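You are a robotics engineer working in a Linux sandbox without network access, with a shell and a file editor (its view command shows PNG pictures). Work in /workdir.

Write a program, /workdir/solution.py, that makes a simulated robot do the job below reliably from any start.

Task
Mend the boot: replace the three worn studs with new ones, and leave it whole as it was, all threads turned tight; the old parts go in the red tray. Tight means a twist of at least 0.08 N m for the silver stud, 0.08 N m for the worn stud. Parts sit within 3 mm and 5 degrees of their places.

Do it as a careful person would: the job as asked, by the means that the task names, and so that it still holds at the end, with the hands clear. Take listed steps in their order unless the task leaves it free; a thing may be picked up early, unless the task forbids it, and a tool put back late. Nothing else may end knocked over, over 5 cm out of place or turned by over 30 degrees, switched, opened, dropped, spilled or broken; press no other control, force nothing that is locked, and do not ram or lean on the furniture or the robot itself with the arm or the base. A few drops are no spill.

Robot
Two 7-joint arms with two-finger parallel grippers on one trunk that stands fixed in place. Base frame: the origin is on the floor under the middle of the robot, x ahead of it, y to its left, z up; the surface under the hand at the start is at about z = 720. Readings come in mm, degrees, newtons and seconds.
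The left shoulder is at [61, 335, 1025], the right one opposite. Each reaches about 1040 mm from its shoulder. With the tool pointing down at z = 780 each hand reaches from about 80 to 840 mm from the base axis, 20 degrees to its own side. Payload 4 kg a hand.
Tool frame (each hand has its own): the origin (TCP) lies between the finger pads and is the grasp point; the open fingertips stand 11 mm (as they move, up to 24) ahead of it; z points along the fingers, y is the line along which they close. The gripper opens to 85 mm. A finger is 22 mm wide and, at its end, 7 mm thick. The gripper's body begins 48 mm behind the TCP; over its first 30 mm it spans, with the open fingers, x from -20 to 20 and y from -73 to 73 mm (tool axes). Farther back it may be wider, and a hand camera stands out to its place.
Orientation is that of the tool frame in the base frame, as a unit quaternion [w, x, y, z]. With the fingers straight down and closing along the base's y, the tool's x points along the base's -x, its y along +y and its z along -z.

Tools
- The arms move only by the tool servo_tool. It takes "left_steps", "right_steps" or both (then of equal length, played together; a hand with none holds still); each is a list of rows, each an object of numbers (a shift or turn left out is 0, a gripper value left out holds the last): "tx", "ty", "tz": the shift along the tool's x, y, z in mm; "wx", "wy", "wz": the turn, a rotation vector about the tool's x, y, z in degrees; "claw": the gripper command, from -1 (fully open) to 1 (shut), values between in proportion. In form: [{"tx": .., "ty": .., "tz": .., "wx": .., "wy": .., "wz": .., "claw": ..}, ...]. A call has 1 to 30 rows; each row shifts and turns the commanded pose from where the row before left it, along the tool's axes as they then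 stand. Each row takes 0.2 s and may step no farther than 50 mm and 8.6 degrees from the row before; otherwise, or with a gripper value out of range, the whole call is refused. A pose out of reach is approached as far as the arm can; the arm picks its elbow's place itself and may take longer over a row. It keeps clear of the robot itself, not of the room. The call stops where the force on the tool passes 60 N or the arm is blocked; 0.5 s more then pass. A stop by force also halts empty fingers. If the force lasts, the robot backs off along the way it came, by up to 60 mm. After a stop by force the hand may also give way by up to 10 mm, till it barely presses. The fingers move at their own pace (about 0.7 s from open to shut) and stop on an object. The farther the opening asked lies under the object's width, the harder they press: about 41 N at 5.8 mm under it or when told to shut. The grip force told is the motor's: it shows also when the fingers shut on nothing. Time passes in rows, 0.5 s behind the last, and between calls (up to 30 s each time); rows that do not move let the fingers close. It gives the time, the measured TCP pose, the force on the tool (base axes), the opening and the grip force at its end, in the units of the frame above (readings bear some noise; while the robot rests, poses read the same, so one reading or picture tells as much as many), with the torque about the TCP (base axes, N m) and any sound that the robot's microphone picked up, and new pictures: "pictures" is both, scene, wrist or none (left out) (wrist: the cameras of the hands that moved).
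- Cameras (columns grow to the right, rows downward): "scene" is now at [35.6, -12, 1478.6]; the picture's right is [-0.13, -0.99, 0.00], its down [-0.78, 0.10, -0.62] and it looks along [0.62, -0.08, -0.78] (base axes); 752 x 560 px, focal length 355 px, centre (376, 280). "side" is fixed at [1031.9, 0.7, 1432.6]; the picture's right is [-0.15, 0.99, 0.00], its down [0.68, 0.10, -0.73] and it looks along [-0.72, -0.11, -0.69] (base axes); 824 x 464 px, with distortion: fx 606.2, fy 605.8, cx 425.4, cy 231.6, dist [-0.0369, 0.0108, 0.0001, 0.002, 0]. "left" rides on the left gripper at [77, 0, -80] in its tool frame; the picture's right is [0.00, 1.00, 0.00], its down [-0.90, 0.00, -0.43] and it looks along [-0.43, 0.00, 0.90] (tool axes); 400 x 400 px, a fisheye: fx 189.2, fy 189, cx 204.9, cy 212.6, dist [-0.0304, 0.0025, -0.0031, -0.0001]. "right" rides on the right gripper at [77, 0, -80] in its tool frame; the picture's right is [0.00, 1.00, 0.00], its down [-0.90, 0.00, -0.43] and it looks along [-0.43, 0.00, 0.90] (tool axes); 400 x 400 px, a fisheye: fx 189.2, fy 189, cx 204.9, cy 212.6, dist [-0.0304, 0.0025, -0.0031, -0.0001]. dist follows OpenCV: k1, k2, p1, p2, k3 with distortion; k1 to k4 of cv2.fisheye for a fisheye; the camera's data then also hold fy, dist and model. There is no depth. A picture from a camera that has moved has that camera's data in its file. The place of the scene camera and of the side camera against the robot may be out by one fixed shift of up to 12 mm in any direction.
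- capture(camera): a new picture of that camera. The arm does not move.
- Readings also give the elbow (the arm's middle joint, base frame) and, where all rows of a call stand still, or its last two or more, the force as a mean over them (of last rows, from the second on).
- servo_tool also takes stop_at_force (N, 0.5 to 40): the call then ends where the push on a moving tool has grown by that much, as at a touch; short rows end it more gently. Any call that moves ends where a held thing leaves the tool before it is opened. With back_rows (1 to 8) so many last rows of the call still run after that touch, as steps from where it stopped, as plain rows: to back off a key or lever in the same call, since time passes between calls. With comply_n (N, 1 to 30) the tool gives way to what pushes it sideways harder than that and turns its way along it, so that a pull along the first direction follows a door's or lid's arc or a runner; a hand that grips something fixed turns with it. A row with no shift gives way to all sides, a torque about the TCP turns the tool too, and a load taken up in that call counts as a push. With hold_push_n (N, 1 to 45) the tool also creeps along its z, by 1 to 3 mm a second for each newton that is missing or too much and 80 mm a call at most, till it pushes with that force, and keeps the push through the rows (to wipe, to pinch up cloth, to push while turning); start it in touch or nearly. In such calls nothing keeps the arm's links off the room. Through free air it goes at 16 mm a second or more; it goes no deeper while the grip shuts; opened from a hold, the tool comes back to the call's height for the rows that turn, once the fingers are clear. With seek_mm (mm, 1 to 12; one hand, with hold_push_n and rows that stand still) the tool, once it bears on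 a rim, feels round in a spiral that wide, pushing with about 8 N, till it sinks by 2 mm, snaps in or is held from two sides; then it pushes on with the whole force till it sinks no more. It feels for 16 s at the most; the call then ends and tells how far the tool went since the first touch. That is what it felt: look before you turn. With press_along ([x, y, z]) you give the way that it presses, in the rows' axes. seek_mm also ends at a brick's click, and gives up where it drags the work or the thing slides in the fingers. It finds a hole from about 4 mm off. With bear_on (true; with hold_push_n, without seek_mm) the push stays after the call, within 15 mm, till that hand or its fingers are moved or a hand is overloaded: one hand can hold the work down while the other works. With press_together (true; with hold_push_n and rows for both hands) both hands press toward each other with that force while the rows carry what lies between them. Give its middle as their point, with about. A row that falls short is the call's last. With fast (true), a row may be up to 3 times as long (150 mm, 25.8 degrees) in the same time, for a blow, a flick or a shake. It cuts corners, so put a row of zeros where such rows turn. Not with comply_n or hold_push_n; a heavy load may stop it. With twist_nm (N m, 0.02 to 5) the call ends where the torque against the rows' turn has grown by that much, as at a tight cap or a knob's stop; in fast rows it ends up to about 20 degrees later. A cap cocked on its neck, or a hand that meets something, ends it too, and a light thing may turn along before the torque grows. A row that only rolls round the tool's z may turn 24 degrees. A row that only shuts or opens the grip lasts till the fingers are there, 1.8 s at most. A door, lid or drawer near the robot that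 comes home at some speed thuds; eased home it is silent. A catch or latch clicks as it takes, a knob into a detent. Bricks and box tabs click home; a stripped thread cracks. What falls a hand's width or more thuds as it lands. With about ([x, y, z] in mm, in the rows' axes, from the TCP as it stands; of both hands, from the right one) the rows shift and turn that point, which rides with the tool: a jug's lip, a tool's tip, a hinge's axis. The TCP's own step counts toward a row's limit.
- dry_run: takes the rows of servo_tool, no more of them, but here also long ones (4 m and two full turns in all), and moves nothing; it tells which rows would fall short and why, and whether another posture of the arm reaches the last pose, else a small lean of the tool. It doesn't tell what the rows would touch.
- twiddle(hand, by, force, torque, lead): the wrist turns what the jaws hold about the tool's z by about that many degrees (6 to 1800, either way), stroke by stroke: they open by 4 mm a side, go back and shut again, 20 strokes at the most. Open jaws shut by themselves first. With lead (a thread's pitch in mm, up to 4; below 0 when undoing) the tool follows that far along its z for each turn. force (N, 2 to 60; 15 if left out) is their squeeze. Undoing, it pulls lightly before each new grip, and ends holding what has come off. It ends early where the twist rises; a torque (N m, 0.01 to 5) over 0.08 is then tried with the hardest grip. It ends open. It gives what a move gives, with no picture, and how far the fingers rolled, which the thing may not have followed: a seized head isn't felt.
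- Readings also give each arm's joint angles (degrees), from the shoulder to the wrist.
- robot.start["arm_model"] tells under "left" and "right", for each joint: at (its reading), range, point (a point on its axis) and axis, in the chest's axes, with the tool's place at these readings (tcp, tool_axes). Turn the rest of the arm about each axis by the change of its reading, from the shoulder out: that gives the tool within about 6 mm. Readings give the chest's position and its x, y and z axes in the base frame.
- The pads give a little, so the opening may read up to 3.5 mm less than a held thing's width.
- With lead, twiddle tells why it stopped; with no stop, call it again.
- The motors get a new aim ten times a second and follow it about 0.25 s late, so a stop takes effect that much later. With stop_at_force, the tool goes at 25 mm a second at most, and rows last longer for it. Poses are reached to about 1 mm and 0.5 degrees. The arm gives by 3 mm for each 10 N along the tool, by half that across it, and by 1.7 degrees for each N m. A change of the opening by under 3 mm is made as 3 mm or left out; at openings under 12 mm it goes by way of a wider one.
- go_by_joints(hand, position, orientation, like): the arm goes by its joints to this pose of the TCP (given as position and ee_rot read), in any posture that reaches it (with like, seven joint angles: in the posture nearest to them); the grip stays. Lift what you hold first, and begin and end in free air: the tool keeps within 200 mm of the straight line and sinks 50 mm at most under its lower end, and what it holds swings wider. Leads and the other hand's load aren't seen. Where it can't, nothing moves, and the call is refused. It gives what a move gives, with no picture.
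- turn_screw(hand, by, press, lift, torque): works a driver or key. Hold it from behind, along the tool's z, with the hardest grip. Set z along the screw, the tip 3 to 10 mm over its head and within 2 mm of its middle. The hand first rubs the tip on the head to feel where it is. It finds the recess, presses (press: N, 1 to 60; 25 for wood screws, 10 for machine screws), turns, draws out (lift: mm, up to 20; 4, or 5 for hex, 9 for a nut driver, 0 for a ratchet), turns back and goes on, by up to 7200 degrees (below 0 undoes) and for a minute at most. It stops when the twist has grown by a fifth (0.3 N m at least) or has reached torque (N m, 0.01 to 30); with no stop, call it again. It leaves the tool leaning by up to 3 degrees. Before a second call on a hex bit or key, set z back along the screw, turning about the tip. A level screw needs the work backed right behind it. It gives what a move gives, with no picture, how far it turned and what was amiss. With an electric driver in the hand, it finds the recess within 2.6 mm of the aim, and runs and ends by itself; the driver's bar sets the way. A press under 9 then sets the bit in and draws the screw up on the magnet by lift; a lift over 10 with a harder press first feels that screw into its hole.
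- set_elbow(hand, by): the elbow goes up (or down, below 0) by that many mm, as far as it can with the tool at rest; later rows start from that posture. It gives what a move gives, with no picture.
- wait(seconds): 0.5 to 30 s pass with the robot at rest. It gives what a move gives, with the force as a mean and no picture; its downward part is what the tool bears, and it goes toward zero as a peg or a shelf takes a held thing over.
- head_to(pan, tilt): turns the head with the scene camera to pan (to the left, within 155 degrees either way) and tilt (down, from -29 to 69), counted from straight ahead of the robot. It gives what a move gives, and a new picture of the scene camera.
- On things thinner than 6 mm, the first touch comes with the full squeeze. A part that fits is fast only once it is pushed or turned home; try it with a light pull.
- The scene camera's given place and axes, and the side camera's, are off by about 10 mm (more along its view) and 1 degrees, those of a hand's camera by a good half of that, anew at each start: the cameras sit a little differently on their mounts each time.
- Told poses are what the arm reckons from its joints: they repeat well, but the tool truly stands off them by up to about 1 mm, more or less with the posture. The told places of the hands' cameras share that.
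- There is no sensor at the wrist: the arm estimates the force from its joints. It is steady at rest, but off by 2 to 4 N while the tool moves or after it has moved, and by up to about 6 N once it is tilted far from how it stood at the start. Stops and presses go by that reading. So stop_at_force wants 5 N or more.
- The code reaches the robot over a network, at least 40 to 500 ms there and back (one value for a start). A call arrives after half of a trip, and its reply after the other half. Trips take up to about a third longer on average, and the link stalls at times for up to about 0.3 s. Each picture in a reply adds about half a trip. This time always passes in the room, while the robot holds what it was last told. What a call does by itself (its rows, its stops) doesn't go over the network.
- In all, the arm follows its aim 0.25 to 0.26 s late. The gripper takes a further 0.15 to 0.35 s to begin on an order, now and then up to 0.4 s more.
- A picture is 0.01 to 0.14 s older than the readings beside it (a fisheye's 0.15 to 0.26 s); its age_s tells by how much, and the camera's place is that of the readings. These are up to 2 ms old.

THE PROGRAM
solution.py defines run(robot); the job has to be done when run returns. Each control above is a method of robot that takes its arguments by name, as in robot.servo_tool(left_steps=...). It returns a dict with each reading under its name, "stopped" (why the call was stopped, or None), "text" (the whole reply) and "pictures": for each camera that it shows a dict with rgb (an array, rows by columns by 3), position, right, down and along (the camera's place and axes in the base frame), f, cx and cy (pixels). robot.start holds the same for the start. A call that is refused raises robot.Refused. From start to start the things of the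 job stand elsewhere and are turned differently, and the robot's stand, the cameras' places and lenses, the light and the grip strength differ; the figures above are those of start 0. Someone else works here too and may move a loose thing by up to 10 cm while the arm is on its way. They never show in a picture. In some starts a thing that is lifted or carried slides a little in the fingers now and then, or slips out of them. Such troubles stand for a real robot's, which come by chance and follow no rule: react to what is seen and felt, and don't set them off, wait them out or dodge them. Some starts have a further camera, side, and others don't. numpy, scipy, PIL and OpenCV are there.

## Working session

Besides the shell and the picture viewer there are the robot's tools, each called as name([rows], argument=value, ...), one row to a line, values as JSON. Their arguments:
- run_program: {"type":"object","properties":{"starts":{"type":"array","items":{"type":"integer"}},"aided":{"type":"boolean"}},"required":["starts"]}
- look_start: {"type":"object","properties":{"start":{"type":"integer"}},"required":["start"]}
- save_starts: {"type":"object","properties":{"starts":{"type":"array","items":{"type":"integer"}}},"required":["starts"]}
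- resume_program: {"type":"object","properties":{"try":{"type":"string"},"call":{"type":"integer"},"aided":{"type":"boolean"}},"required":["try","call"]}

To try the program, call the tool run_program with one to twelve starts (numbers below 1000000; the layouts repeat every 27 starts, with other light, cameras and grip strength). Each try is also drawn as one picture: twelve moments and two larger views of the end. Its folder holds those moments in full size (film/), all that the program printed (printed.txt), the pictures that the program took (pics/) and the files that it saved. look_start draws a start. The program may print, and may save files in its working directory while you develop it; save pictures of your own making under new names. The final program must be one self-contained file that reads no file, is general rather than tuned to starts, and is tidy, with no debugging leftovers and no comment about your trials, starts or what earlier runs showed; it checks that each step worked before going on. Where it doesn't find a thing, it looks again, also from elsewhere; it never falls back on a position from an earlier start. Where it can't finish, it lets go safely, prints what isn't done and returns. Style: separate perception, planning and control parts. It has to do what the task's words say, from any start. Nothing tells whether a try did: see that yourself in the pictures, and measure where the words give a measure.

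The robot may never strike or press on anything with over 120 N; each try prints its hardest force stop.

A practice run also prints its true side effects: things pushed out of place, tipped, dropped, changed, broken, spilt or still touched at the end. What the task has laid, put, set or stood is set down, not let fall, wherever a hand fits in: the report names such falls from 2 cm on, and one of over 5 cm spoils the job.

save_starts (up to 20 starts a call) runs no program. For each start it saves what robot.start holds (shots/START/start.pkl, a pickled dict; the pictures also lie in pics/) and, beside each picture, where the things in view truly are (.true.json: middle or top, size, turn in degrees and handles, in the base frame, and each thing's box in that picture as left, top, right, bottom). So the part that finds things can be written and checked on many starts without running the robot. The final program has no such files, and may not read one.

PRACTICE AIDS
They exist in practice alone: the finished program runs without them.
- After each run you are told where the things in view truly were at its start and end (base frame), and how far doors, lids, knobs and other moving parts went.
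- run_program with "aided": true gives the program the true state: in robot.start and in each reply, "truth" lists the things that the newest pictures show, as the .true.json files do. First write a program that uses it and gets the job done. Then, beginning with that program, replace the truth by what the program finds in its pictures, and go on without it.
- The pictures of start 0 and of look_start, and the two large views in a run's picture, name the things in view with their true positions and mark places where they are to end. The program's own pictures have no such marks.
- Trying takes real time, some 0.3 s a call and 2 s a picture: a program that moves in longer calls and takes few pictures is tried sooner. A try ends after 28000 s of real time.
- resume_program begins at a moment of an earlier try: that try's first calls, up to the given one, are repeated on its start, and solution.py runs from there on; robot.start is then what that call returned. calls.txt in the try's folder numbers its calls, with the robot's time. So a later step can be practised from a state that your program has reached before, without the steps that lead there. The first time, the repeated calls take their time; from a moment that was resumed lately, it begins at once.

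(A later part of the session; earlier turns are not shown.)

```bash
cd /workdir && ls && wc -l src/*.py src_v28/*.py && cat build.sh && diff -r src src_v28 | wc -l
```

```text
build.sh
dev
m1.png
m2.png
pics
runs
shots
solution.py
src
src_v19
src_v21
src_v22
src_v24
src_v25
src_v26
src_v28
start0
summ.py
    67 src/00_head.py
   123 src/10_geometry.py
    92 src/20_view.py
   139 src/22_boot.py
   257 src/24_stud.py
   196 src/26_search.py
   237 src/30_room.py
   292 src/34_plans.py
   137 src/40_arm.py
   188 src/44_skills.py
   197 src/48_rig.py
   304 src/50_job.py
    62 src_v28/00_head.py
   123 src_v28/10_geometry.py
    92 src_v28/20_view.py
   139 src_v28/22_boot.py
   236 src_v28/24_stud.py
   184 src_v28/26_search.py
   233 src_v28/30_room.py
   259 src_v28/34_plans.py
   137 src_v28/40_arm.py
   175 src_v28/44_skills.py
   196 src_v28/48_rig.py
   300 src_v28/50_job.py
  4365 total
#!/bin/bash
# build.sh [hook files...]: joins src/*.py into lib.py, and lib.py plus hooks into solution.py
cd /workdir
python - "$@" <<'P'
import glob,sys
s='\n\n\n'.join(open(f).read().strip('\n') for f in sorted(glob.glob('src/*.py')))+'\n'
open('dev/lib.py','w').write(s)
if sys.argv[1:]!=['lib']:
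    open('solution.py','w').write(s+''.join('\n\n'+open(f).read() for f in sys.argv[1:]))
P
349
```

```bash
cd /workdir && cat src/00_head.py src/10_geometry.py src/20_view.py src/22_boot.py
```

```text
"""Mend the boot: change its three worn studs for new ones.

The new studs lie about on their sides. Each is laid on the drilled block, taken from there with a leaning
hand and stood in one of the block's holes, where it can be gripped from above and screwed into the boot.

Parts of this file: measures, geometry, perception, planning, control, and the job itself.
Lengths are in mm, angles in degrees, forces in N; places are in the robot's base frame unless said otherwise.
"""
import contextlib
import functools
import itertools
import math
from collections import Counter, defaultdict
from dataclasses import dataclass, field, replace

import cv2
import numpy as np
from scipy import ndimage
from scipy.optimize import least_squares, minimize
from scipy.spatial.transform import Rotation

# ======================================================================================================
# Measures of the things and of the robot
# ======================================================================================================

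TABLE_ABOUT = 720.0                       # the true height is measured on the block
BOARD_TOP, PLATE_TOP, BLOCK_TOP, SOLE_TOP = 9.0, 17.0, 21.0, 132.0      # above the table

# In the boot's frame: x runs from heel to toe, z is up.
SOLE_WIDTHS = np.array([                  # x, least y, greatest y
    (-144, -9, 7), (-135, -23, 21), (-115, -33, 31), (-90, -35, 33), (-60, -34.5, 29.5), (-20, -36, 24),
    (0, -39, 27), (30, -47, 39), (50, -49.5, 45.5), (80, -46, 46), (100, -39.5, 43), (120, -29, 33),
    (143, -12, 16)])
SOLE = np.vstack([SOLE_WIDTHS[:, [0, 1]], SOLE_WIDTHS[::-1, [0, 2]]])
SOCKETS = np.array([(92, -24.5), (92, 27.5), (35, -31.5), (35, 27.5), (-108, -21), (-108, 21)])
UPPERS = ((SOLE * (1.03, 1.1), 60.0),     # the boot under its sole: outline and depth, all along and at the collar
          (SOLE[SOLE[:, 0] <= 30] * (1.03, 1.1), 83.0))
POSTS, POST_RADIUS = ((80, 0), (-85, 0)), 16.0
STRIPE = (-37.0, -4.0, 42.7, 8.0)         # boxes: middle x, middle y, half length, half width
PLATE = (0.0, 0.0, 121.0, 52.0)
BY_THE_STAND = 25.0                       # this near to the plate, the boot is in the way of an upright hand
BLOCK_FROM_BOOT = (150.0, -150.5)         # about; the boot's stand is loose on the board

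# In the block's frame.
BLOCK = (0.0, 0.0, 75.0, 45.0)
BOARD = (-150.0, 100.0, 260.0, 165.0)
HOLES = np.array([(x, y, 0.0) for y in (-25, 25) for x in (-50, 0, 50)])

TRAY_HALF = (60.0, 45.0)
TRAY_RIM, TRAY_FLOOR, TRAY_WALL = 22.0, 4.0, 4.0

# A stud's frame: the origin is under the middle of its hexagon, z runs to its tip, x across two flats.
FLATS, CORNERS, HEX_HEIGHT = 17.0, 19.6, 9.0
PIN_LENGTH, PIN_RADIUS = 5.0, 2.2
CONE = {'new': (8.0, 7.0, 5.0), 'worn': (4.0, 7.3, 6.3)}      # length, radius at the hexagon, at the tip
THREAD_TURN = 1660.0                      # from the thread's mouth to the seat
WORN_STUDS = 3

UPPER_ARM, FOREARM, WRIST_TO_TCP = 420.8, 314.4, 309.5
REACH, LEAST_STRETCH = 724.0, 275.0       # from shoulder to wrist, short of a straight arm and of a folded one
FINGERTIP, PAD_HALF = 24.0, 11.0
FULLY_OPEN = 85.0
CAMERA = (77.0, 0.0, -80.0)               # in tool axes


class Trouble(Exception):
    """A step did not work out."""
# ======================================================================================================
# Geometry
# ======================================================================================================

UP = np.array([0.0, 0.0, 1.0])


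def length(vectors):
    return np.linalg.norm(vectors, axis=-1)


def unit(vectors):
    return vectors / (length(vectors)[..., None] + 1e-12)


def spin(vector):
    """The rotation matrix of a rotation vector."""
    return cv2.Rodrigues(np.radians(np.asarray(vector, float)))[0]


def spin_vector(matrix):
    return Rotation.from_matrix(matrix).as_rotvec(degrees=True)


def level(angle):
    """The level unit vector with this azimuth."""
    return np.array([math.cos(math.radians(angle)), math.sin(math.radians(angle)), 0.0])


def azimuth(vector):
    return math.degrees(math.atan2(vector[1], vector[0]))


def angle_between(a, b):
    return math.degrees(math.acos(np.clip(unit(a) @ unit(b), -1, 1)))


def wrap(angle, period=360):
    return (angle + period / 2) % period - period / 2


def apart(a, b):
    """Distance seen from above."""
    return length(np.asarray(a)[..., :2] - np.asarray(b)[..., :2])


def at_height(points, z):
    points = np.asarray(points, float)[..., :2]
    return np.concatenate([points, np.full(points.shape[:-1] + (1,), float(z))], axis=-1)


def box(x, y, half_x, half_y):
    return np.array([(x - half_x, y - half_y), (x + half_x, y - half_y),
                     (x + half_x, y + half_y), (x - half_x, y + half_y)])


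def ring(radius, count=12):
    return radius * np.array([level(360 * i / count)[:2] for i in range(count)])


def grid(xs, ys):
    return np.stack(np.meshgrid(xs, ys), axis=-1).astype(float)


class Pose:
    """A frame: its origin p and its axes, the columns of R."""

    def __init__(self, p, R):
        self.p, self.R = np.array(p, float), np.array(R, float)

    @classmethod
    def flat(cls, x, y, z, yaw):
        return cls((x, y, z), spin(yaw * UP))

    @property
    def yaw(self):
        return azimuth(self.R[:, 0])

    @property
    def z(self):
        return self.R[:, 2]

    def __call__(self, points):
        """From this frame into the base frame; points with two coordinates lie in its xy plane."""
        points = np.asarray(points, float)
        return self.p + points @ self.R[:, :points.shape[-1]].T

    def __mul__(self, other):
        return Pose(self(other.p), self.R @ other.R)

    def local(self, points):
        return (points - self.p) @ self.R

    def inverse(self):
        return Pose(-self.p @ self.R, self.R.T)

    def shifted(self, by):
        return Pose(self.p + by, self.R)

    def turned(self, vector, about=None):
        about = self.p if about is None else about
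        turn = spin(vector)
        return Pose(about + turn @ (self.p - about), turn @ self.R)

    def step_to(self, other):
        """The shift and the turn that lead to another pose, along this one's axes."""
        return self.local(other.p), spin_vector(self.R.T @ other.R)


def pointing(facing, lean=0.0, side_lean=0.0):
    """Axes of a tool that points down with its camera toward `facing`; a lean above 0 lifts the camera."""
    return spin(facing * UP) @ np.diag([1.0, -1.0, -1.0]) @ spin([0, lean, 0]) @ spin([side_lean, 0, 0])


def tool_with(point, at, R):
    """The tool pose with axes R that has `point` at the tool coordinates `at`."""
    return Pose(point - R @ np.asarray(at, float), R)


def swing_and_facing(R):
    """Splits tool axes into a swing away from straight down and the facing before that swing."""
    swing = unit(np.cross(-UP, R[:, 2])) * angle_between(-UP, R[:, 2])
    return swing, azimuth(spin(-swing) @ R[:, 0])
# ======================================================================================================
# Perception: pictures
# ======================================================================================================

class View:
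    """A picture and the camera that took it.

    `mount` is the camera's error on its mount (a shift and a turn along its own axes); it is shared by
    all pictures of one camera. `tool` and `gap` tell where the gripper was, for a hand's camera.
    """

    def __init__(self, picture, mount=None, tool=None, gap=FULLY_OPEN):
        self.rgb = picture['rgb'].astype(np.float32)
        self.told = Pose(picture['position'], np.array([picture[k] for k in ('right', 'down', 'along')]).T)
        self.focal = np.array([picture['f'], picture.get('fy', picture['f'])])
        self.centre = np.array([picture['cx'], picture['cy']])
        self.fisheye = picture['dist'] if picture.get('model') == 'fisheye' else None
        self.tool, self.gap = tool, gap
        self.remount(np.zeros(6) if mount is None else mount)

    def remount(self, mount):
        self.camera = self.told * Pose(mount[:3], spin(mount[3:]))
        self.derived = {}

    def project(self, points):
        seen = self.camera.local(points)
        across = length(seen[..., :2]) + 1e-9
        angle = np.arctan2(across, seen[..., 2])
        if self.fisheye is None:
            radius = np.tan(np.minimum(angle, 1.5))
        else:
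            angle = np.minimum(angle, 1.5)
            radius = angle * np.polyval([*self.fisheye[::-1], 1], angle ** 2)
        return self.centre + self.focal * seen[..., :2] * (radius / across)[..., None]

    def sample(self, image, points):
        """The values of an image of this view where it shows the points."""
        return lookup(image, self.project(points))

    def layer(self, make):
        """An image derived from this one by `make`, computed once."""
        if make not in self.derived:
            self.derived[make] = make(self)
        return self.derived[make]

    def shows(self, points):
        return self.sample(self.layer(open_part), points) > 0.99

    def pixel_size(self, point):
        return length(point - self.camera.p) / self.focal[0]


def lookup(image, pixels):
    flat = pixels.reshape(-1, 2).astype(np.float32)
    values = cv2.remap(image, np.resize(flat, (len(flat) // 512 + 1, 512, 2)), None, cv2.INTER_LINEAR)
    return values.reshape(-1, *image.shape[2:])[:len(flat)].reshape(pixels.shape[:-1] + image.shape[2:])


def open_part(view):
    """1 where the picture shows the room, 0 on its rim and on the gripper."""
    mask = np.zeros(view.rgb.shape[:2], np.uint8)
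    mask[2:-2, 2:-2] = 1
    if view.fisheye is not None:
        rows, columns = np.indices(mask.shape)
        mask[np.hypot(columns - view.centre[0], rows - view.centre[1]) > view.focal[0] * 1.0] = 0
    if view.tool is not None:
        for part in gripper_parts(view.gap):
            outline = cv2.convexHull(view.project(view.tool(part)).round().astype(np.int32))
            cv2.fillConvexPoly(mask, outline, 0)
            cv2.polylines(mask, [outline], True, 0, 3)
    return mask.astype(np.float32)


def gripper_parts(gap):
    """The corners of the convex pieces of the gripper, in tool axes: four below and four above."""
    half = gap / 2
    tip = FINGERTIP - 13 * max(0.0, (gap - 36) / (FULLY_OPEN - 36)) ** 2
    finger = [(tip, PAD_HALF, half, half + 7.5), (tip - 7, 12, half, half + 14), (tip - 38, 13, half, half + 15),
              (tip - 51, 20, min(half, 20), min(half + 32, 70)), (-66, 20, 10, max(65, min(half + 32, 73)))]
    body = [(-48, 20, 0, 40), (-66, 30, 0, 45), (-90, 36, 0, 42)]
    return [np.array([(x * half_x, side * y, z) for z, half_x, *ys in pair for y in ys for x in (-1, 1)])
            for sections in (finger, body) for pair in zip(sections, sections[1:]) for side in (-1, 1)]


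def blur(image, sigma):
    return cv2.GaussianBlur(image, (0, 0), sigma)


def drawn(shape, pixels, value=1.0, onto=None):
    """A polygon filled into an image; its corners are given in pixels."""
    onto = np.zeros(shape, np.float32) if onto is None else onto
    return cv2.fillPoly(onto, [np.round(pixels * 16).astype(np.int32)], value, shift=4)
# ======================================================================================================
# Perception: the boot and the block
# ======================================================================================================

def sole_pattern(yaw, cell):
    """How bright the sole and its surroundings look from above, and the part of that image which counts."""
    size = 2 * math.ceil(165 / cell) + 1

    def pixels(outline):
        return Pose.flat(0, 0, 0, yaw)(outline)[:, :2] / cell + size // 2

    pattern = drawn((size, size), pixels(SOLE))
    reach = 2 * round(16 / cell) + 1
    counts = cv2.dilate(pattern, cv2.getStructuringElement(cv2.MORPH_ELLIPSE, (reach, reach)))
    drawn(None, pixels(box(*STRIPE)), 0.4, pattern)
    for socket in SOCKETS:
        drawn(None, pixels(socket + ring(9)), 0.4, pattern)
    return blur(pattern, 0.7), counts


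def match_sole(view, z, xs, ys, yaws):
    """The best match of the sole in one picture: (score, pose)."""
    cell = xs[1] - xs[0]
    margin = math.ceil(165 / cell)
    wide = [np.arange(-margin, len(values) + margin) * cell + values[0] for values in (xs, ys)]
    points = at_height(grid(*wide), z)
    shown = view.shows(points).astype(np.float32)
    blue = view.sample(view.rgb, points)[..., 2] * shown

    def summed(image, kernel):
        return cv2.matchTemplate(image, kernel, cv2.TM_CCORR)

    best = (0.0, None)
    for yaw in yaws:
        pattern, counts = sole_pattern(yaw, cell)
        pattern *= counts
        area = summed(shown, counts) + 1
        sum_blue, sum_pattern = summed(blue, counts), summed(shown, pattern)
        together = summed(blue, pattern) - sum_blue * sum_pattern / area
        spread_blue = summed(blue ** 2, counts) - sum_blue ** 2 / area
        spread_pattern = summed(shown, pattern ** 2) - sum_pattern ** 2 / area
        score = together / np.sqrt((np.abs(spread_blue) + 100 * area) * (np.abs(spread_pattern) + 1))
        score *= np.sqrt(area / counts.sum())
        row, column = np.unravel_index(score.argmax(), score.shape)
        if score[row, column] > best[0]:
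            best = (float(score[row, column]), Pose.flat(xs[column], ys[row], z, yaw))
    return best


def search_boot(view, z):
    """Searches one picture for the boot anywhere within reach: (score, pose of its sole)."""
    score, pose = match_sole(view, z, np.arange(300, 950, 6.0), np.arange(-750, 750, 6.0), range(0, 360, 8))
    for cell, turn in ((3.0, 2.0), (1.0, 0.5)):
        if pose is not None:
            steps = np.arange(-3, 4)
            xs, ys = pose.p[:2, None] + cell * steps
            score, pose = match_sole(view, z, xs, ys, pose.yaw + turn * steps)
    return score, pose


def dark_dots(view):
    """By what share each pixel is darker than its surroundings."""
    red = view.rgb[..., 0]
    around = cv2.medianBlur(red.astype(np.uint8), 19).astype(np.float32)
    return blur(np.clip(1 - (red + 5) / (around + 5), 0, 1) * (around > 30), 0.8) * view.layer(open_part)


def dot_at(view, place, radius, least=0.25):
    """The middle of the dark dot of this radius nearest to a place, in pixels; None if there is none."""
    size = radius / view.pixel_size(place)
    half = math.ceil(3 * size + 3)
    column, row = view.project(place).round().astype(int)
    window = np.s_[max(row - half, 0):row + half + 1, max(column - half, 0):column + half + 1]
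    dots = view.layer(dark_dots)[window]
    if dots.shape != (2 * half + 1, 2 * half + 1):
        return None
    offsets = grid(*[np.arange(-half, half + 1)] * 2)
    peak = np.unravel_index((dots * (length(offsets) < 2 * size + 1)).argmax(), dots.shape)
    labels, _ = ndimage.label(dots > 0.35 * dots[peak])
    blob = labels == labels[peak]
    if (dots[peak] < least or blob.sum() > 2.2 * math.pi * (size + 1) ** 2
            or not view.layer(open_part)[window][ndimage.binary_dilation(blob)].all()):
        return None
    weights = np.clip(dots / dots[peak] - 0.35, 0, 0.25) * blob
    return (column, row) + (offsets * weights[..., None]).sum((0, 1)) / weights.sum()


def ray_hit(view, pixel, near):
    """The place at the height of `near`, and close to it, that shows at a pixel."""
    fit = least_squares(lambda xy: view.project(at_height(xy, near[2])) - pixel, near[:2])
    return at_height(fit.x, near[2])


def empty_socket(views, place):
    """The middle of the empty socket near a place, or None if the pictures show none."""
    dots = [(view, dot_at(view, place, 3.0, least=0.6)) for view in views]
    hits = [ray_hit(view, pixel, place) for view, pixel in dots if pixel is not None]
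    return np.mean(hits, axis=0) if len(hits) == len(views) and np.ptp(hits, axis=0).max() < 3 else None


def holes_in(view, block, search=24):
    """The block's holes in one picture: (places on the block, pixels)."""
    shifts = at_height(grid(*[np.arange(-search, search + 1, 1.5)] * 2), 0).reshape(-1, 3)
    dots = cv2.dilate(view.layer(dark_dots), np.ones((3, 3)))
    scores = view.sample(dots, block(HOLES) + shifts[:, None]).sum(1) - 0.005 * length(shifts)
    found = [(hole, dot_at(view, block(hole) + shifts[scores.argmax()], 2.5)) for hole in HOLES]
    found = [pair for pair in found if pair[1] is not None]
    return tuple(map(np.array, zip(*found))) if len(found) >= 3 else None


def fit_block(views, guess, mount=None):
    """The block's pose from its holes, and the mount error of the camera that saw them, unless that is given.

    The views are left with that mount error.
    """
    sightings = [(view, holes_in(view, guess)) for view in views]
    sightings = [(view, *holes) for view, holes in sightings if holes]
    if len(sightings) < (3 if mount is None else 1):
        raise Trouble("the block's holes are not to be seen")

    def unpack(values):
        return Pose.flat(*values[:2], guess.p[2], values[2]), values[3:] if mount is None else mount

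    def misses(values):
        block, error = unpack(values)
        pixels = []
        for view, holes, seen in sightings:
            view.remount(error)
            pixels.append((view.project(block(holes)) - seen).ravel())
        return np.concatenate([*pixels, error * 0.3 / (6, 6, 6, 0.7, 0.7, 0.7)])

    start = [*guess.p[:2], guess.yaw, *np.zeros(6 if mount is None else 0)]
    fit = least_squares(misses, start, loss='cauchy', f_scale=0.7)
    if np.median(np.abs(misses(fit.x)[:-6])) > 1.2:
        raise Trouble("the dots seen do not fit the block's holes")
    block, error = unpack(fit.x)
    for view in views:
        view.remount(error)
    return block, error
```

```bash
cd /workdir && cat src/24_stud.py src/26_search.py
```

```text
# ======================================================================================================
# Perception: studs
# ======================================================================================================

class Shape:
    """A stud's skin as patches (place, normal, area) and its edges as pieces (place, way, two normals)."""

    def __init__(self, kind):
        cone, wide, narrow = CONE[kind]
        self.top = HEX_HEIGHT + cone
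        self.middle = np.array([0, 0, (self.top - PIN_LENGTH) / 2])
        patches, edges = [], []
        side = CORNERS / 2
        shares = (np.arange(6) + 0.5) / 6
        for angle in range(0, 360, 60):
            normal, along = level(angle), level(angle + 90)
            for share in shares:
                foot = FLATS / 2 * normal + (share - 0.5) * side * along
                patches += [(foot + z * HEX_HEIGHT * UP, normal, side * HEX_HEIGHT / 36) for z in shares]
                edges += [(foot, along, normal, -UP), (foot + HEX_HEIGHT * UP, along, normal, UP),
                          (side * level(angle + 30) + share * HEX_HEIGHT * UP, UP, normal, level(angle + 60))]
        self.rounds = [(HEX_HEIGHT, self.top, wide, narrow), (0, -PIN_LENGTH, PIN_RADIUS, PIN_RADIUS)]
        for z0, z1, r0, r1 in self.rounds:
            count, end = round(3 * r0) + 2, np.sign(z1) * UP
            for out in at_height(ring(1, count), 0):
                normal = unit(out + (r0 - r1) / (z1 - z0) * UP)
                patches += [((r0 + s * (r1 - r0)) * out + (z0 + s * (z1 - z0)) * UP, normal,
                             math.pi * (r0 + r1) * abs(z1 - z0) / count / 6) for s in shares]
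                for z, inner, outer in ((z0, r0, 8.9), (z1, 0, r1)):
                    steps = np.linspace(inner, outer, math.ceil((outer - inner) / 2) + 1)
                    patches += [((a + b) / 2 * out + z * UP, end, math.pi * (b * b - a * a) / count)
                                for a, b in zip(steps, steps[1:])]
                edges.append((r1 * out + z1 * UP, np.cross(UP, out), normal, end))
        self.places, self.normals, self.areas = map(np.array, zip(*patches))
        self.edges = tuple(map(np.array, zip(*edges)))

    def outline(self, eye):
        """The pieces of edge, and of the round parts' sides, that an eye sees: (places, ways)."""
        places, ways, first, second = self.edges
        seen = np.maximum(((eye - places) * first).sum(1), ((eye - places) * second).sum(1)) > 0
        places, ways = [places[seen]], [ways[seen]]
        for (z0, z1, r0, r1), side in itertools.product(self.rounds, (-90, 90)):
            out = level(azimuth(eye) + side)
            start, end = r0 * out + z0 * UP, r1 * out + z1 * UP
            shares = np.arange(0.8, abs(z1 - z0), 1.5)[:, None] / abs(z1 - z0)
            places.append(start + shares * (end - start))
            ways.append(0 * shares + unit(end - start))
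        places, ways = np.vstack(places), np.vstack(ways)
        seen = ~self.hidden(places, eye)
        return places[seen], ways[seen]

    @staticmethod
    def hidden(places, eye):
        """Which places lie behind the hexagon."""
        face = np.clip(places[:, 2], 0, HEX_HEIGHT)
        share = (face - places[:, 2]) / (eye[2] - places[:, 2] + 1e-9)
        return (share > 1e-6) & (length(places[:, :2] + share[:, None] * (eye - places)[:, :2]) < 9)


SHAPES = {kind: Shape(kind) for kind in CONE}


@dataclass
class Stud:
    """A stud as it was seen; `pose` is None while only its place is known."""
    kind: str
    middle: np.ndarray
    pose: Pose = None
    score: float = 0.0

    @classmethod
    def at(cls, kind, pose, score=0.0):
        return cls(kind, pose(SHAPES[kind].middle), pose, score)

    @property
    def tilt(self):
        return angle_between(self.pose.z, UP)

    @property
    def heading(self):
        """The azimuth of its tip as it lies, or of a flat as it stands."""
        return azimuth(self.pose.R[:, 1]) - 90


def blueness(view):
    """Steel that mirrors the ceiling is bluer than wood, in any light."""
    return blur(np.log(view.rgb[..., 2] + 6) - np.log(view.rgb[..., 0] + 6), 0.6)


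def rustiness(view):
    """About 0 on wood, steel and white, in light or shade, and 0.1 on a worn stud; plain red counts as 0."""
    image = np.log(blur(view.rgb, 0.7) + 6) @ np.float32([1, -1.5, 0.5])
    image -= np.median(image[view.layer(open_part) > 0])
    return image * (cv2.dilate(image, np.ones((3, 3))) < 0.22)


def warmth(view):
    """Any stud is less blue than the plate under the boot."""
    return -view.layer(blueness)


def darkness(view):
    return -blur(np.log(view.rgb.mean(2) + 6), 0.6)


def not_black(view):
    bright = blur(view.rgb.mean(2), 0.6)
    return np.clip((bright / np.percentile(bright[view.layer(open_part) > 0], 75) - 0.16) / 0.08, 0, 1)


def edge_field(view):
    """Edges as the cosine and sine of twice their normal's angle, scaled by their strength."""
    xx = xy = yy = 0
    for image, weight in ((view.layer(darkness), 1.0), (view.layer(blueness), 2.0)):
        dx, dy = (cv2.Scharr(image, cv2.CV_32F, *order) * weight / 32 for order in ((1, 0), (0, 1)))
        xx, xy, yy = xx + dx * dx, xy + dx * dy, yy + dy * dy
    strength = np.sqrt(xx + yy) + 1e-6
    return np.dstack([xx - yy, 2 * xy]) * (view.layer(open_part) / strength / (strength + 0.08))[..., None]


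def body_map(view, feature, place, part):
    """In a part of a picture: above 0 where the feature is stronger than round about the place, else below 0."""
    image, part = view.layer(feature), part * view.layer(open_part)

    def values(offsets):
        points = place + offsets.reshape(-1, 2) @ view.camera.R[:, :2].T
        return np.append(view.sample(image, points)[view.sample(part, points) > 0.99], view.sample(image, place))

    ground = np.median(values(ring(22, 60)))
    if feature is rustiness:
        ground, contrast = max(ground, 0) + 0.01, 0.05
    else:
        near = values(grid(*[np.arange(-11, 12)] * 2))
        contrast = max(np.percentile(near, 90 if feature is blueness else 70) - ground, 0.15)
    body = np.clip((image - ground) / contrast, 0, 1) * (view.layer(not_black) if feature is blueness else 1)
    return ((body - 0.45) * part).astype(np.float32)


def plate_part(view, bench):
    """1 where a picture shows the plate under the boot."""
    corners = bench.boot(box(*PLATE))
    outline = np.vstack([np.linspace(a, b, 20) for a, b in zip(corners, np.roll(corners, 1, axis=0))])
    part = None
    for top in np.linspace(BOARD_TOP, PLATE_TOP, 3):
        part = drawn(view.rgb.shape[:2], view.project(at_height(outline, bench.table + top)), onto=part)
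    return part


class Evidence:
    """What one picture tells about a stud near a place.

    Besides its edges, a worn stud is dark on the sole and rusty elsewhere. A new one has faces that mirror
    the ceiling, but on the white sole only its edges tell. Against the blue plate both look warm.
    """

    def __init__(self, view, kind, place, bench):
        self.view, self.shape = view, SHAPES[kind]
        self.mirrors = kind == 'new' and bench.into_plate(place) < 0
        self.body, self.edge_weight = np.zeros(view.rgb.shape[:2], np.float32), 4.0
        if self.mirrors and bench.on_sole(place):
            return
        elsewhere = 1.0
        if bench.into_plate(place) > -BY_THE_STAND:
            plate = plate_part(view, bench)
            self.body += body_map(view, warmth, place, cv2.erode(plate, np.ones((3, 3))))
            elsewhere = 1 - cv2.dilate(plate, np.ones((3, 3)))
        feature = darkness if bench.on_sole(place) else blueness if kind == 'new' else rustiness
        self.body, self.edge_weight = self.body + body_map(view, feature, place, elsewhere), 1.5

    def score(self, pose, shifts=np.zeros((1, 3))):
        """How well a stud at this pose, moved by each of the shifts, explains the picture."""
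        view, shape = self.view, self.shape
        eye = pose.local(view.camera.p)
        offsets = (view.project(pose.p + shifts) - view.project(pose.p))[:, None]
        toward = unit(eye - shape.places)
        facing = (toward * shape.normals).sum(1)
        weights = shape.areas * np.maximum(facing, 0) * ~shape.hidden(shape.places, eye)
        if self.mirrors:
            weights *= np.clip((2 * facing[:, None] * shape.normals - toward) @ pose.R[2] / 0.4 + 0.6, 0, 1)
        used = weights > 0.02
        body = lookup(self.body, view.project(pose(shape.places[used])) + offsets) @ weights[used]
        places, ways = shape.outline(eye)
        pixels = view.project(pose(places))
        steps = view.project(pose(places + 0.5 * ways)) - pixels
        doubled = 2 * np.arctan2(steps[:, 1], steps[:, 0])
        weights = -np.c_[np.cos(doubled), np.sin(doubled)] * length(steps)[:, None] * view.pixel_size(pose.p) * 3
        edges = (lookup(view.layer(edge_field), pixels + offsets) * weights).sum((1, 2))
        return (body + self.edge_weight * edges) / 100


def resting(kind, place, heading, tilt, ground, sunk=False):
    """The pose of a stud with its middle over a place, resting on the ground or sunk into a hole in it."""
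    shape = SHAPES[kind]
    R = spin(heading * UP) @ spin([0, tilt, 0])
    lowest = 0 if sunk else (shape.edges[0] @ R[2]).min()
    return Pose(at_height(place[:2] - (R @ shape.middle)[:2], ground - lowest), R)


class StudFit:
    """Fits the pose of a stud near a place to pictures. It rests on the height `ground`, or is sunk in a hole there."""
    RESTING_TILTS = (91, 111, 35, 0, 180)

    def __init__(self, views, kind, place, bench, ground=None, sunk=False):
        self.kind, self.place, self.sunk = kind, place, sunk
        self.ground = bench.height_at(place) if ground is None else ground
        self.evidence = [Evidence(view, kind, place, bench) for view in views]

    def search(self, reach=7.5):
        """The stud that best explains the pictures, of all the ways it may rest."""
        shifts = at_height(grid(*[np.arange(-reach, reach + 0.1, 1.5)] * 2), 0).reshape(-1, 3)
        guesses = []
        for tilt in (0,) if self.sunk else self.RESTING_TILTS:
            for heading in range(0, 60 if tilt % 180 == 0 else 360, 15):
                pose = resting(self.kind, self.place, heading, tilt, self.ground, self.sunk)
                scores = sum(evidence.score(pose, shifts) for evidence in self.evidence)
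                guesses.append((scores.max(), *(self.place + shifts[scores.argmax()])[:2], heading, tilt))
        return max((self.polish(*guess[1:]) for guess in sorted(guesses)[-3:]), key=lambda stud: stud.score)

    def follow(self, stud):
        """The stud as it lies now, given that it has kept its tilt and has hardly moved."""
        return self.polish(*stud.middle[:2], stud.heading, stud.tilt, keep_tilt=True)

    def polish(self, x, y, heading, tilt, keep_tilt=False):
        def pose_of(values):
            dx, dy, turn, tip, lift = np.r_[values, 0, 0][:5]
            return resting(self.kind, np.array([x + dx, y + dy]), heading + 6 * turn, tilt + 6 * tip,
                           self.ground + lift, self.sunk)

        def cost(values):
            pose = pose_of(values)
            straying = 0.02 * (values[3:] ** 2).sum() + max(length(values[:2]) - 4, 0)
            return straying - np.mean([evidence.score(pose)[0] for evidence in self.evidence])

        count = 3 if keep_tilt or tilt % 180 == 0 else 5
        simplex = np.vstack([np.zeros(count), np.eye(count)]) - 0.15
        options = dict(initial_simplex=simplex, xatol=0.08, fatol=0.002)
        best = minimize(cost, simplex[0], method='Nelder-Mead', options=options)
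        return Stud.at(self.kind, pose_of(best.x), -best.fun)


def fit_loose_stud(views, kind, place, bench):
    """The stud that lies near a place, on either side of a step, or stands in one of the block's holes there."""
    grounds = {bench.height_at(at) for at in place + at_height([(0, 0), *ring(9, 8)], 0)}
    stud = max((StudFit(views, kind, at_height(place, ground + 8.5), bench, ground).search(9)
                for ground in grounds if abs(ground - bench.height_at(place)) < 20), key=lambda stud: stud.score)
    hole = min(bench.block(HOLES), key=lambda hole: apart(hole, stud.middle))
    if apart(hole, stud.middle) < 9:
        sunk = StudFit(views, kind, hole + 6 * UP, bench, sunk=True).search(1.5)
        if apart(hole, sunk.middle) < 2.5 and sunk.score > stud.score - 0.1:
            return Stud.at(kind, Pose(hole, sunk.pose.R), sunk.score)
    return stud


def fit_seated_stud(views, kind, socket, bench, reach):
    """The stud that stands in a socket, at any depth of its thread."""
    return max((StudFit(views, kind, socket + (5 + lift) * UP, bench, socket[2] + lift, sunk=True).search(reach)
                for lift in (0, 2.3, 4.6)), key=lambda stud: stud.score)
# ======================================================================================================
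# Perception: searching the bench
# ======================================================================================================

SPOT_HEIGHT = 10.0      # above its ground, where a lying stud shows best


def redness(view):
    """High on the tray, also where it shines pink with glare."""
    image = np.log(blur(view.rgb, 0.7) + 6) @ np.float32([1, -2, 1])
    return image - np.median(image[view.layer(open_part) > 0])


def small_spots(image, size=17):
    disc = cv2.getStructuringElement(cv2.MORPH_ELLIPSE, (size, size))
    return blur(cv2.morphologyEx(blur(image, 1.0), cv2.MORPH_TOPHAT, disc), 1.5)


def grey_spots(view):
    return small_spots(view.layer(blueness)) * cv2.erode(view.layer(not_black), np.ones((3, 3)))


def rusty_spots(view):
    return 3 * small_spots(view.layer(rustiness).clip(-0.01, 0.12), 27)


def warm_spots(view):
    return small_spots(view.layer(warmth))


def log_colour(view):
    return blur(np.log(view.rgb + 20), 0.7)


def past_boot(view, boot, points):
    """Which points the view shows without the boot in between."""
    free = view.shows(points)
    (whole, depth), (collar, collar_depth) = UPPERS
    for outline, below in ((whole, 0), (whole, 0.7 * depth), (collar, collar_depth)):
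        share = np.maximum((boot.p[2] - below - points[..., 2:]) / (view.camera.p[2] - points[..., 2:]), 0)
        crossing = boot.local(points + share * (view.camera.p - points))[..., :2] + (200, 100)
        free &= (lookup(drawn((200, 400), outline * (1, 1.05) + (200, 100)), crossing) < 0.5) | (share[..., 0] == 0)
    return free


def bench_grid(bench, cell, border):
    """Places on and round the board, in rows and columns along the block's axes."""
    x, y, half_x, half_y = BOARD
    return bench.block(grid(np.arange(x - half_x - border, x + half_x + border, cell),
                            np.arange(y - half_y - border, y + half_y + border, cell)))


def local_median(image):
    return (cv2.medianBlur((image * 200 + 128).clip(0, 255).astype(np.uint8), 21) - np.float32(128)) / 200


def change_since(earlier, view, places, height):
    """How much places `height` above the ground differ from what the nearest earlier picture shows behind them."""
    old = min(earlier, key=lambda old: length(old.camera.p - view.camera.p))
    ground = places + (places - view.camera.p) * height / (view.camera.p[2] - places[..., 2:])
    shown = (view.shows(places) & old.shows(ground))[..., None]
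    change = (view.sample(view.layer(log_colour), places) - old.sample(old.layer(log_colour), ground)) * shown
    return (np.abs(change - local_median(change)) * shown - 0.05).max(2).clip(0, 0.2) / 0.2


def spots_among(places, views, bench, make, earlier):
    """The places of a grid where the image made by `make` has a spot: (strength, place).

    What was not there in the earlier pictures counts for more; a new stud on the white sole shows only by that.
    """
    weights = [past_boot(view, bench.boot, places) * (1.6 / view.pixel_size(places)).clip(max=1.2) ** 4
               for view in views]

    def mean(measure):
        total = sum(weight * measure(view) for view, weight in zip(views, weights))
        return (total / (sum(weights) + 0.25)).astype(np.float32)

    strength = mean(lambda view: view.sample(view.layer(make), places))
    changed = np.zeros_like(strength)
    if earlier:
        changed = blur(mean(lambda view: change_since(earlier, view, places, SPOT_HEIGHT)), 1.5)
        changed = np.maximum(changed - 3 * local_median(changed), 0)
    if make is grey_spots:
        strength = np.where(places[..., 2] < bench.boot.p[2], strength, 0.2 * changed)
    strength += 0.06 * changed
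    peaks = (strength == ndimage.maximum_filter(strength, 7)) & (strength > 0.04)
    return [(value * bench.likelihood(place, change), place - 1.5 * UP)
            for value, change, place in zip(strength[peaks], changed[peaks], places[peaks])]


def spot_studs(views, bench, kind, earlier=()):
    """Places where a loose stud of this kind may lie, the likeliest first: (strength, place)."""
    cell = 3.0
    places = bench_grid(bench, cell, 260)
    ground = np.full(places.shape[:2], bench.table, np.float32)
    for outline, top in bench.surfaces():
        drawn(None, (bench.block.local(outline) - bench.block.local(places[0, 0]))[:, :2] / cell, top, ground)
    places[..., 2] = ground + SPOT_HEIGHT
    found = spots_among(places, views, bench, grey_spots if kind == 'new' else rusty_spots, earlier)
    found = [spot for spot in found if bench.into_plate(spot[1]) < 0]
    if earlier:
        plate = bench.boot(grid(*[np.arange(1 - half, half, cell) for half in PLATE[2:]]))
        found += spots_among(at_height(plate, bench.table + PLATE_TOP + SPOT_HEIGHT), views, bench, warm_spots, earlier)
    return sorted(found, key=lambda spot: -spot[0])


def bare_socket(views, bench, place):
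    """Whether all there is to be seen at a place is the hole of a vacant socket."""
    return any(length(socket + 8.5 * UP - place) < 8 and empty_socket(views, socket) is not None
               for socket in map(bench.socket, bench.vacant))


def find_studs(views, bench, kind, white, earlier, count=8):
    """The loose studs of this kind that the pictures may show, the likeliest first: (weight, stud)."""
    found = []
    for strength, place in spot_studs(views, bench, kind, earlier)[:count]:
        clear = [view for view in views if past_boot(view, bench.boot, place + at_height(ring(10, 6), 0)).all()]
        stud = Stud(kind, place)
        if clear:
            nearest = sorted(clear, key=lambda view: view.pixel_size(place))[:3]
            if bare_socket(nearest[:1], bench, place):
                continue
            fitted = StudFit(nearest, kind, place, bench).search(9 if bench.on_sole(place) else 4.5)
            if fitted.score > 0.5 and kind_by_colour(nearest, fitted, white) == kind:
                stud = fitted
            elif kind_by_colour(nearest, stud, white) not in (kind, None):
                strength *= 0.3
        if strength > 0.02 and not bench.in_socket(stud.middle):
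            in_the_way = stud.score > 1 and bench.on_sole(stud.middle)
            found.append((strength * np.clip(stud.score, 0.2, 1.2) * (3 if in_the_way else 1), stud))
    return sorted(found, key=lambda pair: -pair[0])


def sole_white(views, boot):
    """The blueness that white has in this camera's pictures."""
    bare = boot(np.vstack([grid(np.arange(50, 80, 5), np.arange(-12, 13, 6)).reshape(-1, 2),
                           grid(np.arange(-130, -85, 5), [-3, 3]).reshape(-1, 2)]))
    return np.median(np.concatenate([view.sample(view.layer(blueness), bare)[view.shows(bare)] for view in views]))


def kind_by_colour(views, stud, white):
    """'new' for a grey thing, 'worn' for a rusty brown one and None for any other."""
    blues, rusts = [], []
    for view in views:
        points = stud.middle + np.vstack([ring(radius) for radius in (2, 3.5, 5, 6)]) @ view.camera.R[:, :2].T
        lit = view.sample(view.layer(not_black), points) > 0.5
        blues.append(np.percentile(view.sample(view.layer(blueness), points[lit] if lit.sum() > 10 else points), 80))
        rusts.append(np.median(view.sample(view.layer(rustiness), points)))
    blue, rust = max(blues) - white, np.mean(rusts)
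    return 'new' if -0.13 < blue < 0.2 and rust < 0.05 else 'worn' if -0.55 < blue < -0.1 and rust > 0.02 else None


def find_tray(views, bench):
    """The pose of the red tray's underside, or None if the pictures do not show all of it."""
    cell = 1.5
    places = at_height(bench_grid(bench, cell, 150), bench.table + BOARD_TOP + TRAY_RIM)
    red = seen = 0
    for view in views:
        weights = past_boot(view, bench.boot, places) / view.pixel_size(places) ** 4
        red += weights * (view.sample(view.layer(redness), places) > 0.4)
        seen += weights
    labels, count = ndimage.label(ndimage.binary_opening(ndimage.binary_fill_holes(red > 0.8 * seen), iterations=2))
    for label in range(1, count + 1):
        middle, size, yaw = cv2.minAreaRect(places[labels == label][:, :2].astype(np.float32))
        excess = np.sort(size)[::-1] - 2 * np.array(TRAY_HALF)
        if -9 < excess.min() and excess.max() < 18:
            return Pose.flat(*middle, bench.height_under_tray(middle), yaw + 90 * (size[1] > size[0]))
    return None


def tray_contents(view, tray):
    """The places of the things that lie in the tray, or None if the tray is not where it was."""
    cell = 1.0
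    places = tray(at_height(grid(*[np.arange(-half + 8, half - 7, cell) for half in TRAY_HALF]), TRAY_FLOOR + 8))
    shown, red = view.shows(places), view.sample(view.layer(redness), places) > 0.33
    if shown.mean() < 0.25 or red[shown].mean() < 0.6:
        return None
    labels, count = ndimage.label(ndimage.binary_opening(shown & ~red, iterations=3))
    found = []
    for label in range(1, count + 1):
        blob = places[labels == label]
        blob = blob[np.argsort(blob @ np.linalg.svd(blob - blob.mean(0), full_matrices=False)[2][0])]
        found += [part.mean(0) for part in np.array_split(blob, max(1, round(len(blob) * cell ** 2 / 270)))]
    return found


def brownness(views, boot, white):
    """For each socket, how much browner than the sole the stud in it looks."""
    total = weight = 0
    studs = boot(SOCKETS)[:, None] + at_height(ring(3.5, 8), 11)
    for view in views:
        from_above = view.camera.p[2] > boot.p[2] + 150
        weights = from_above * view.shows(studs).all(1) / view.pixel_size(studs[:, 0]) ** 2
        total += weights * (white - view.sample(view.layer(blueness), studs).mean(1))
        weight += weights
    return total / (weight + 1e-6)
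```

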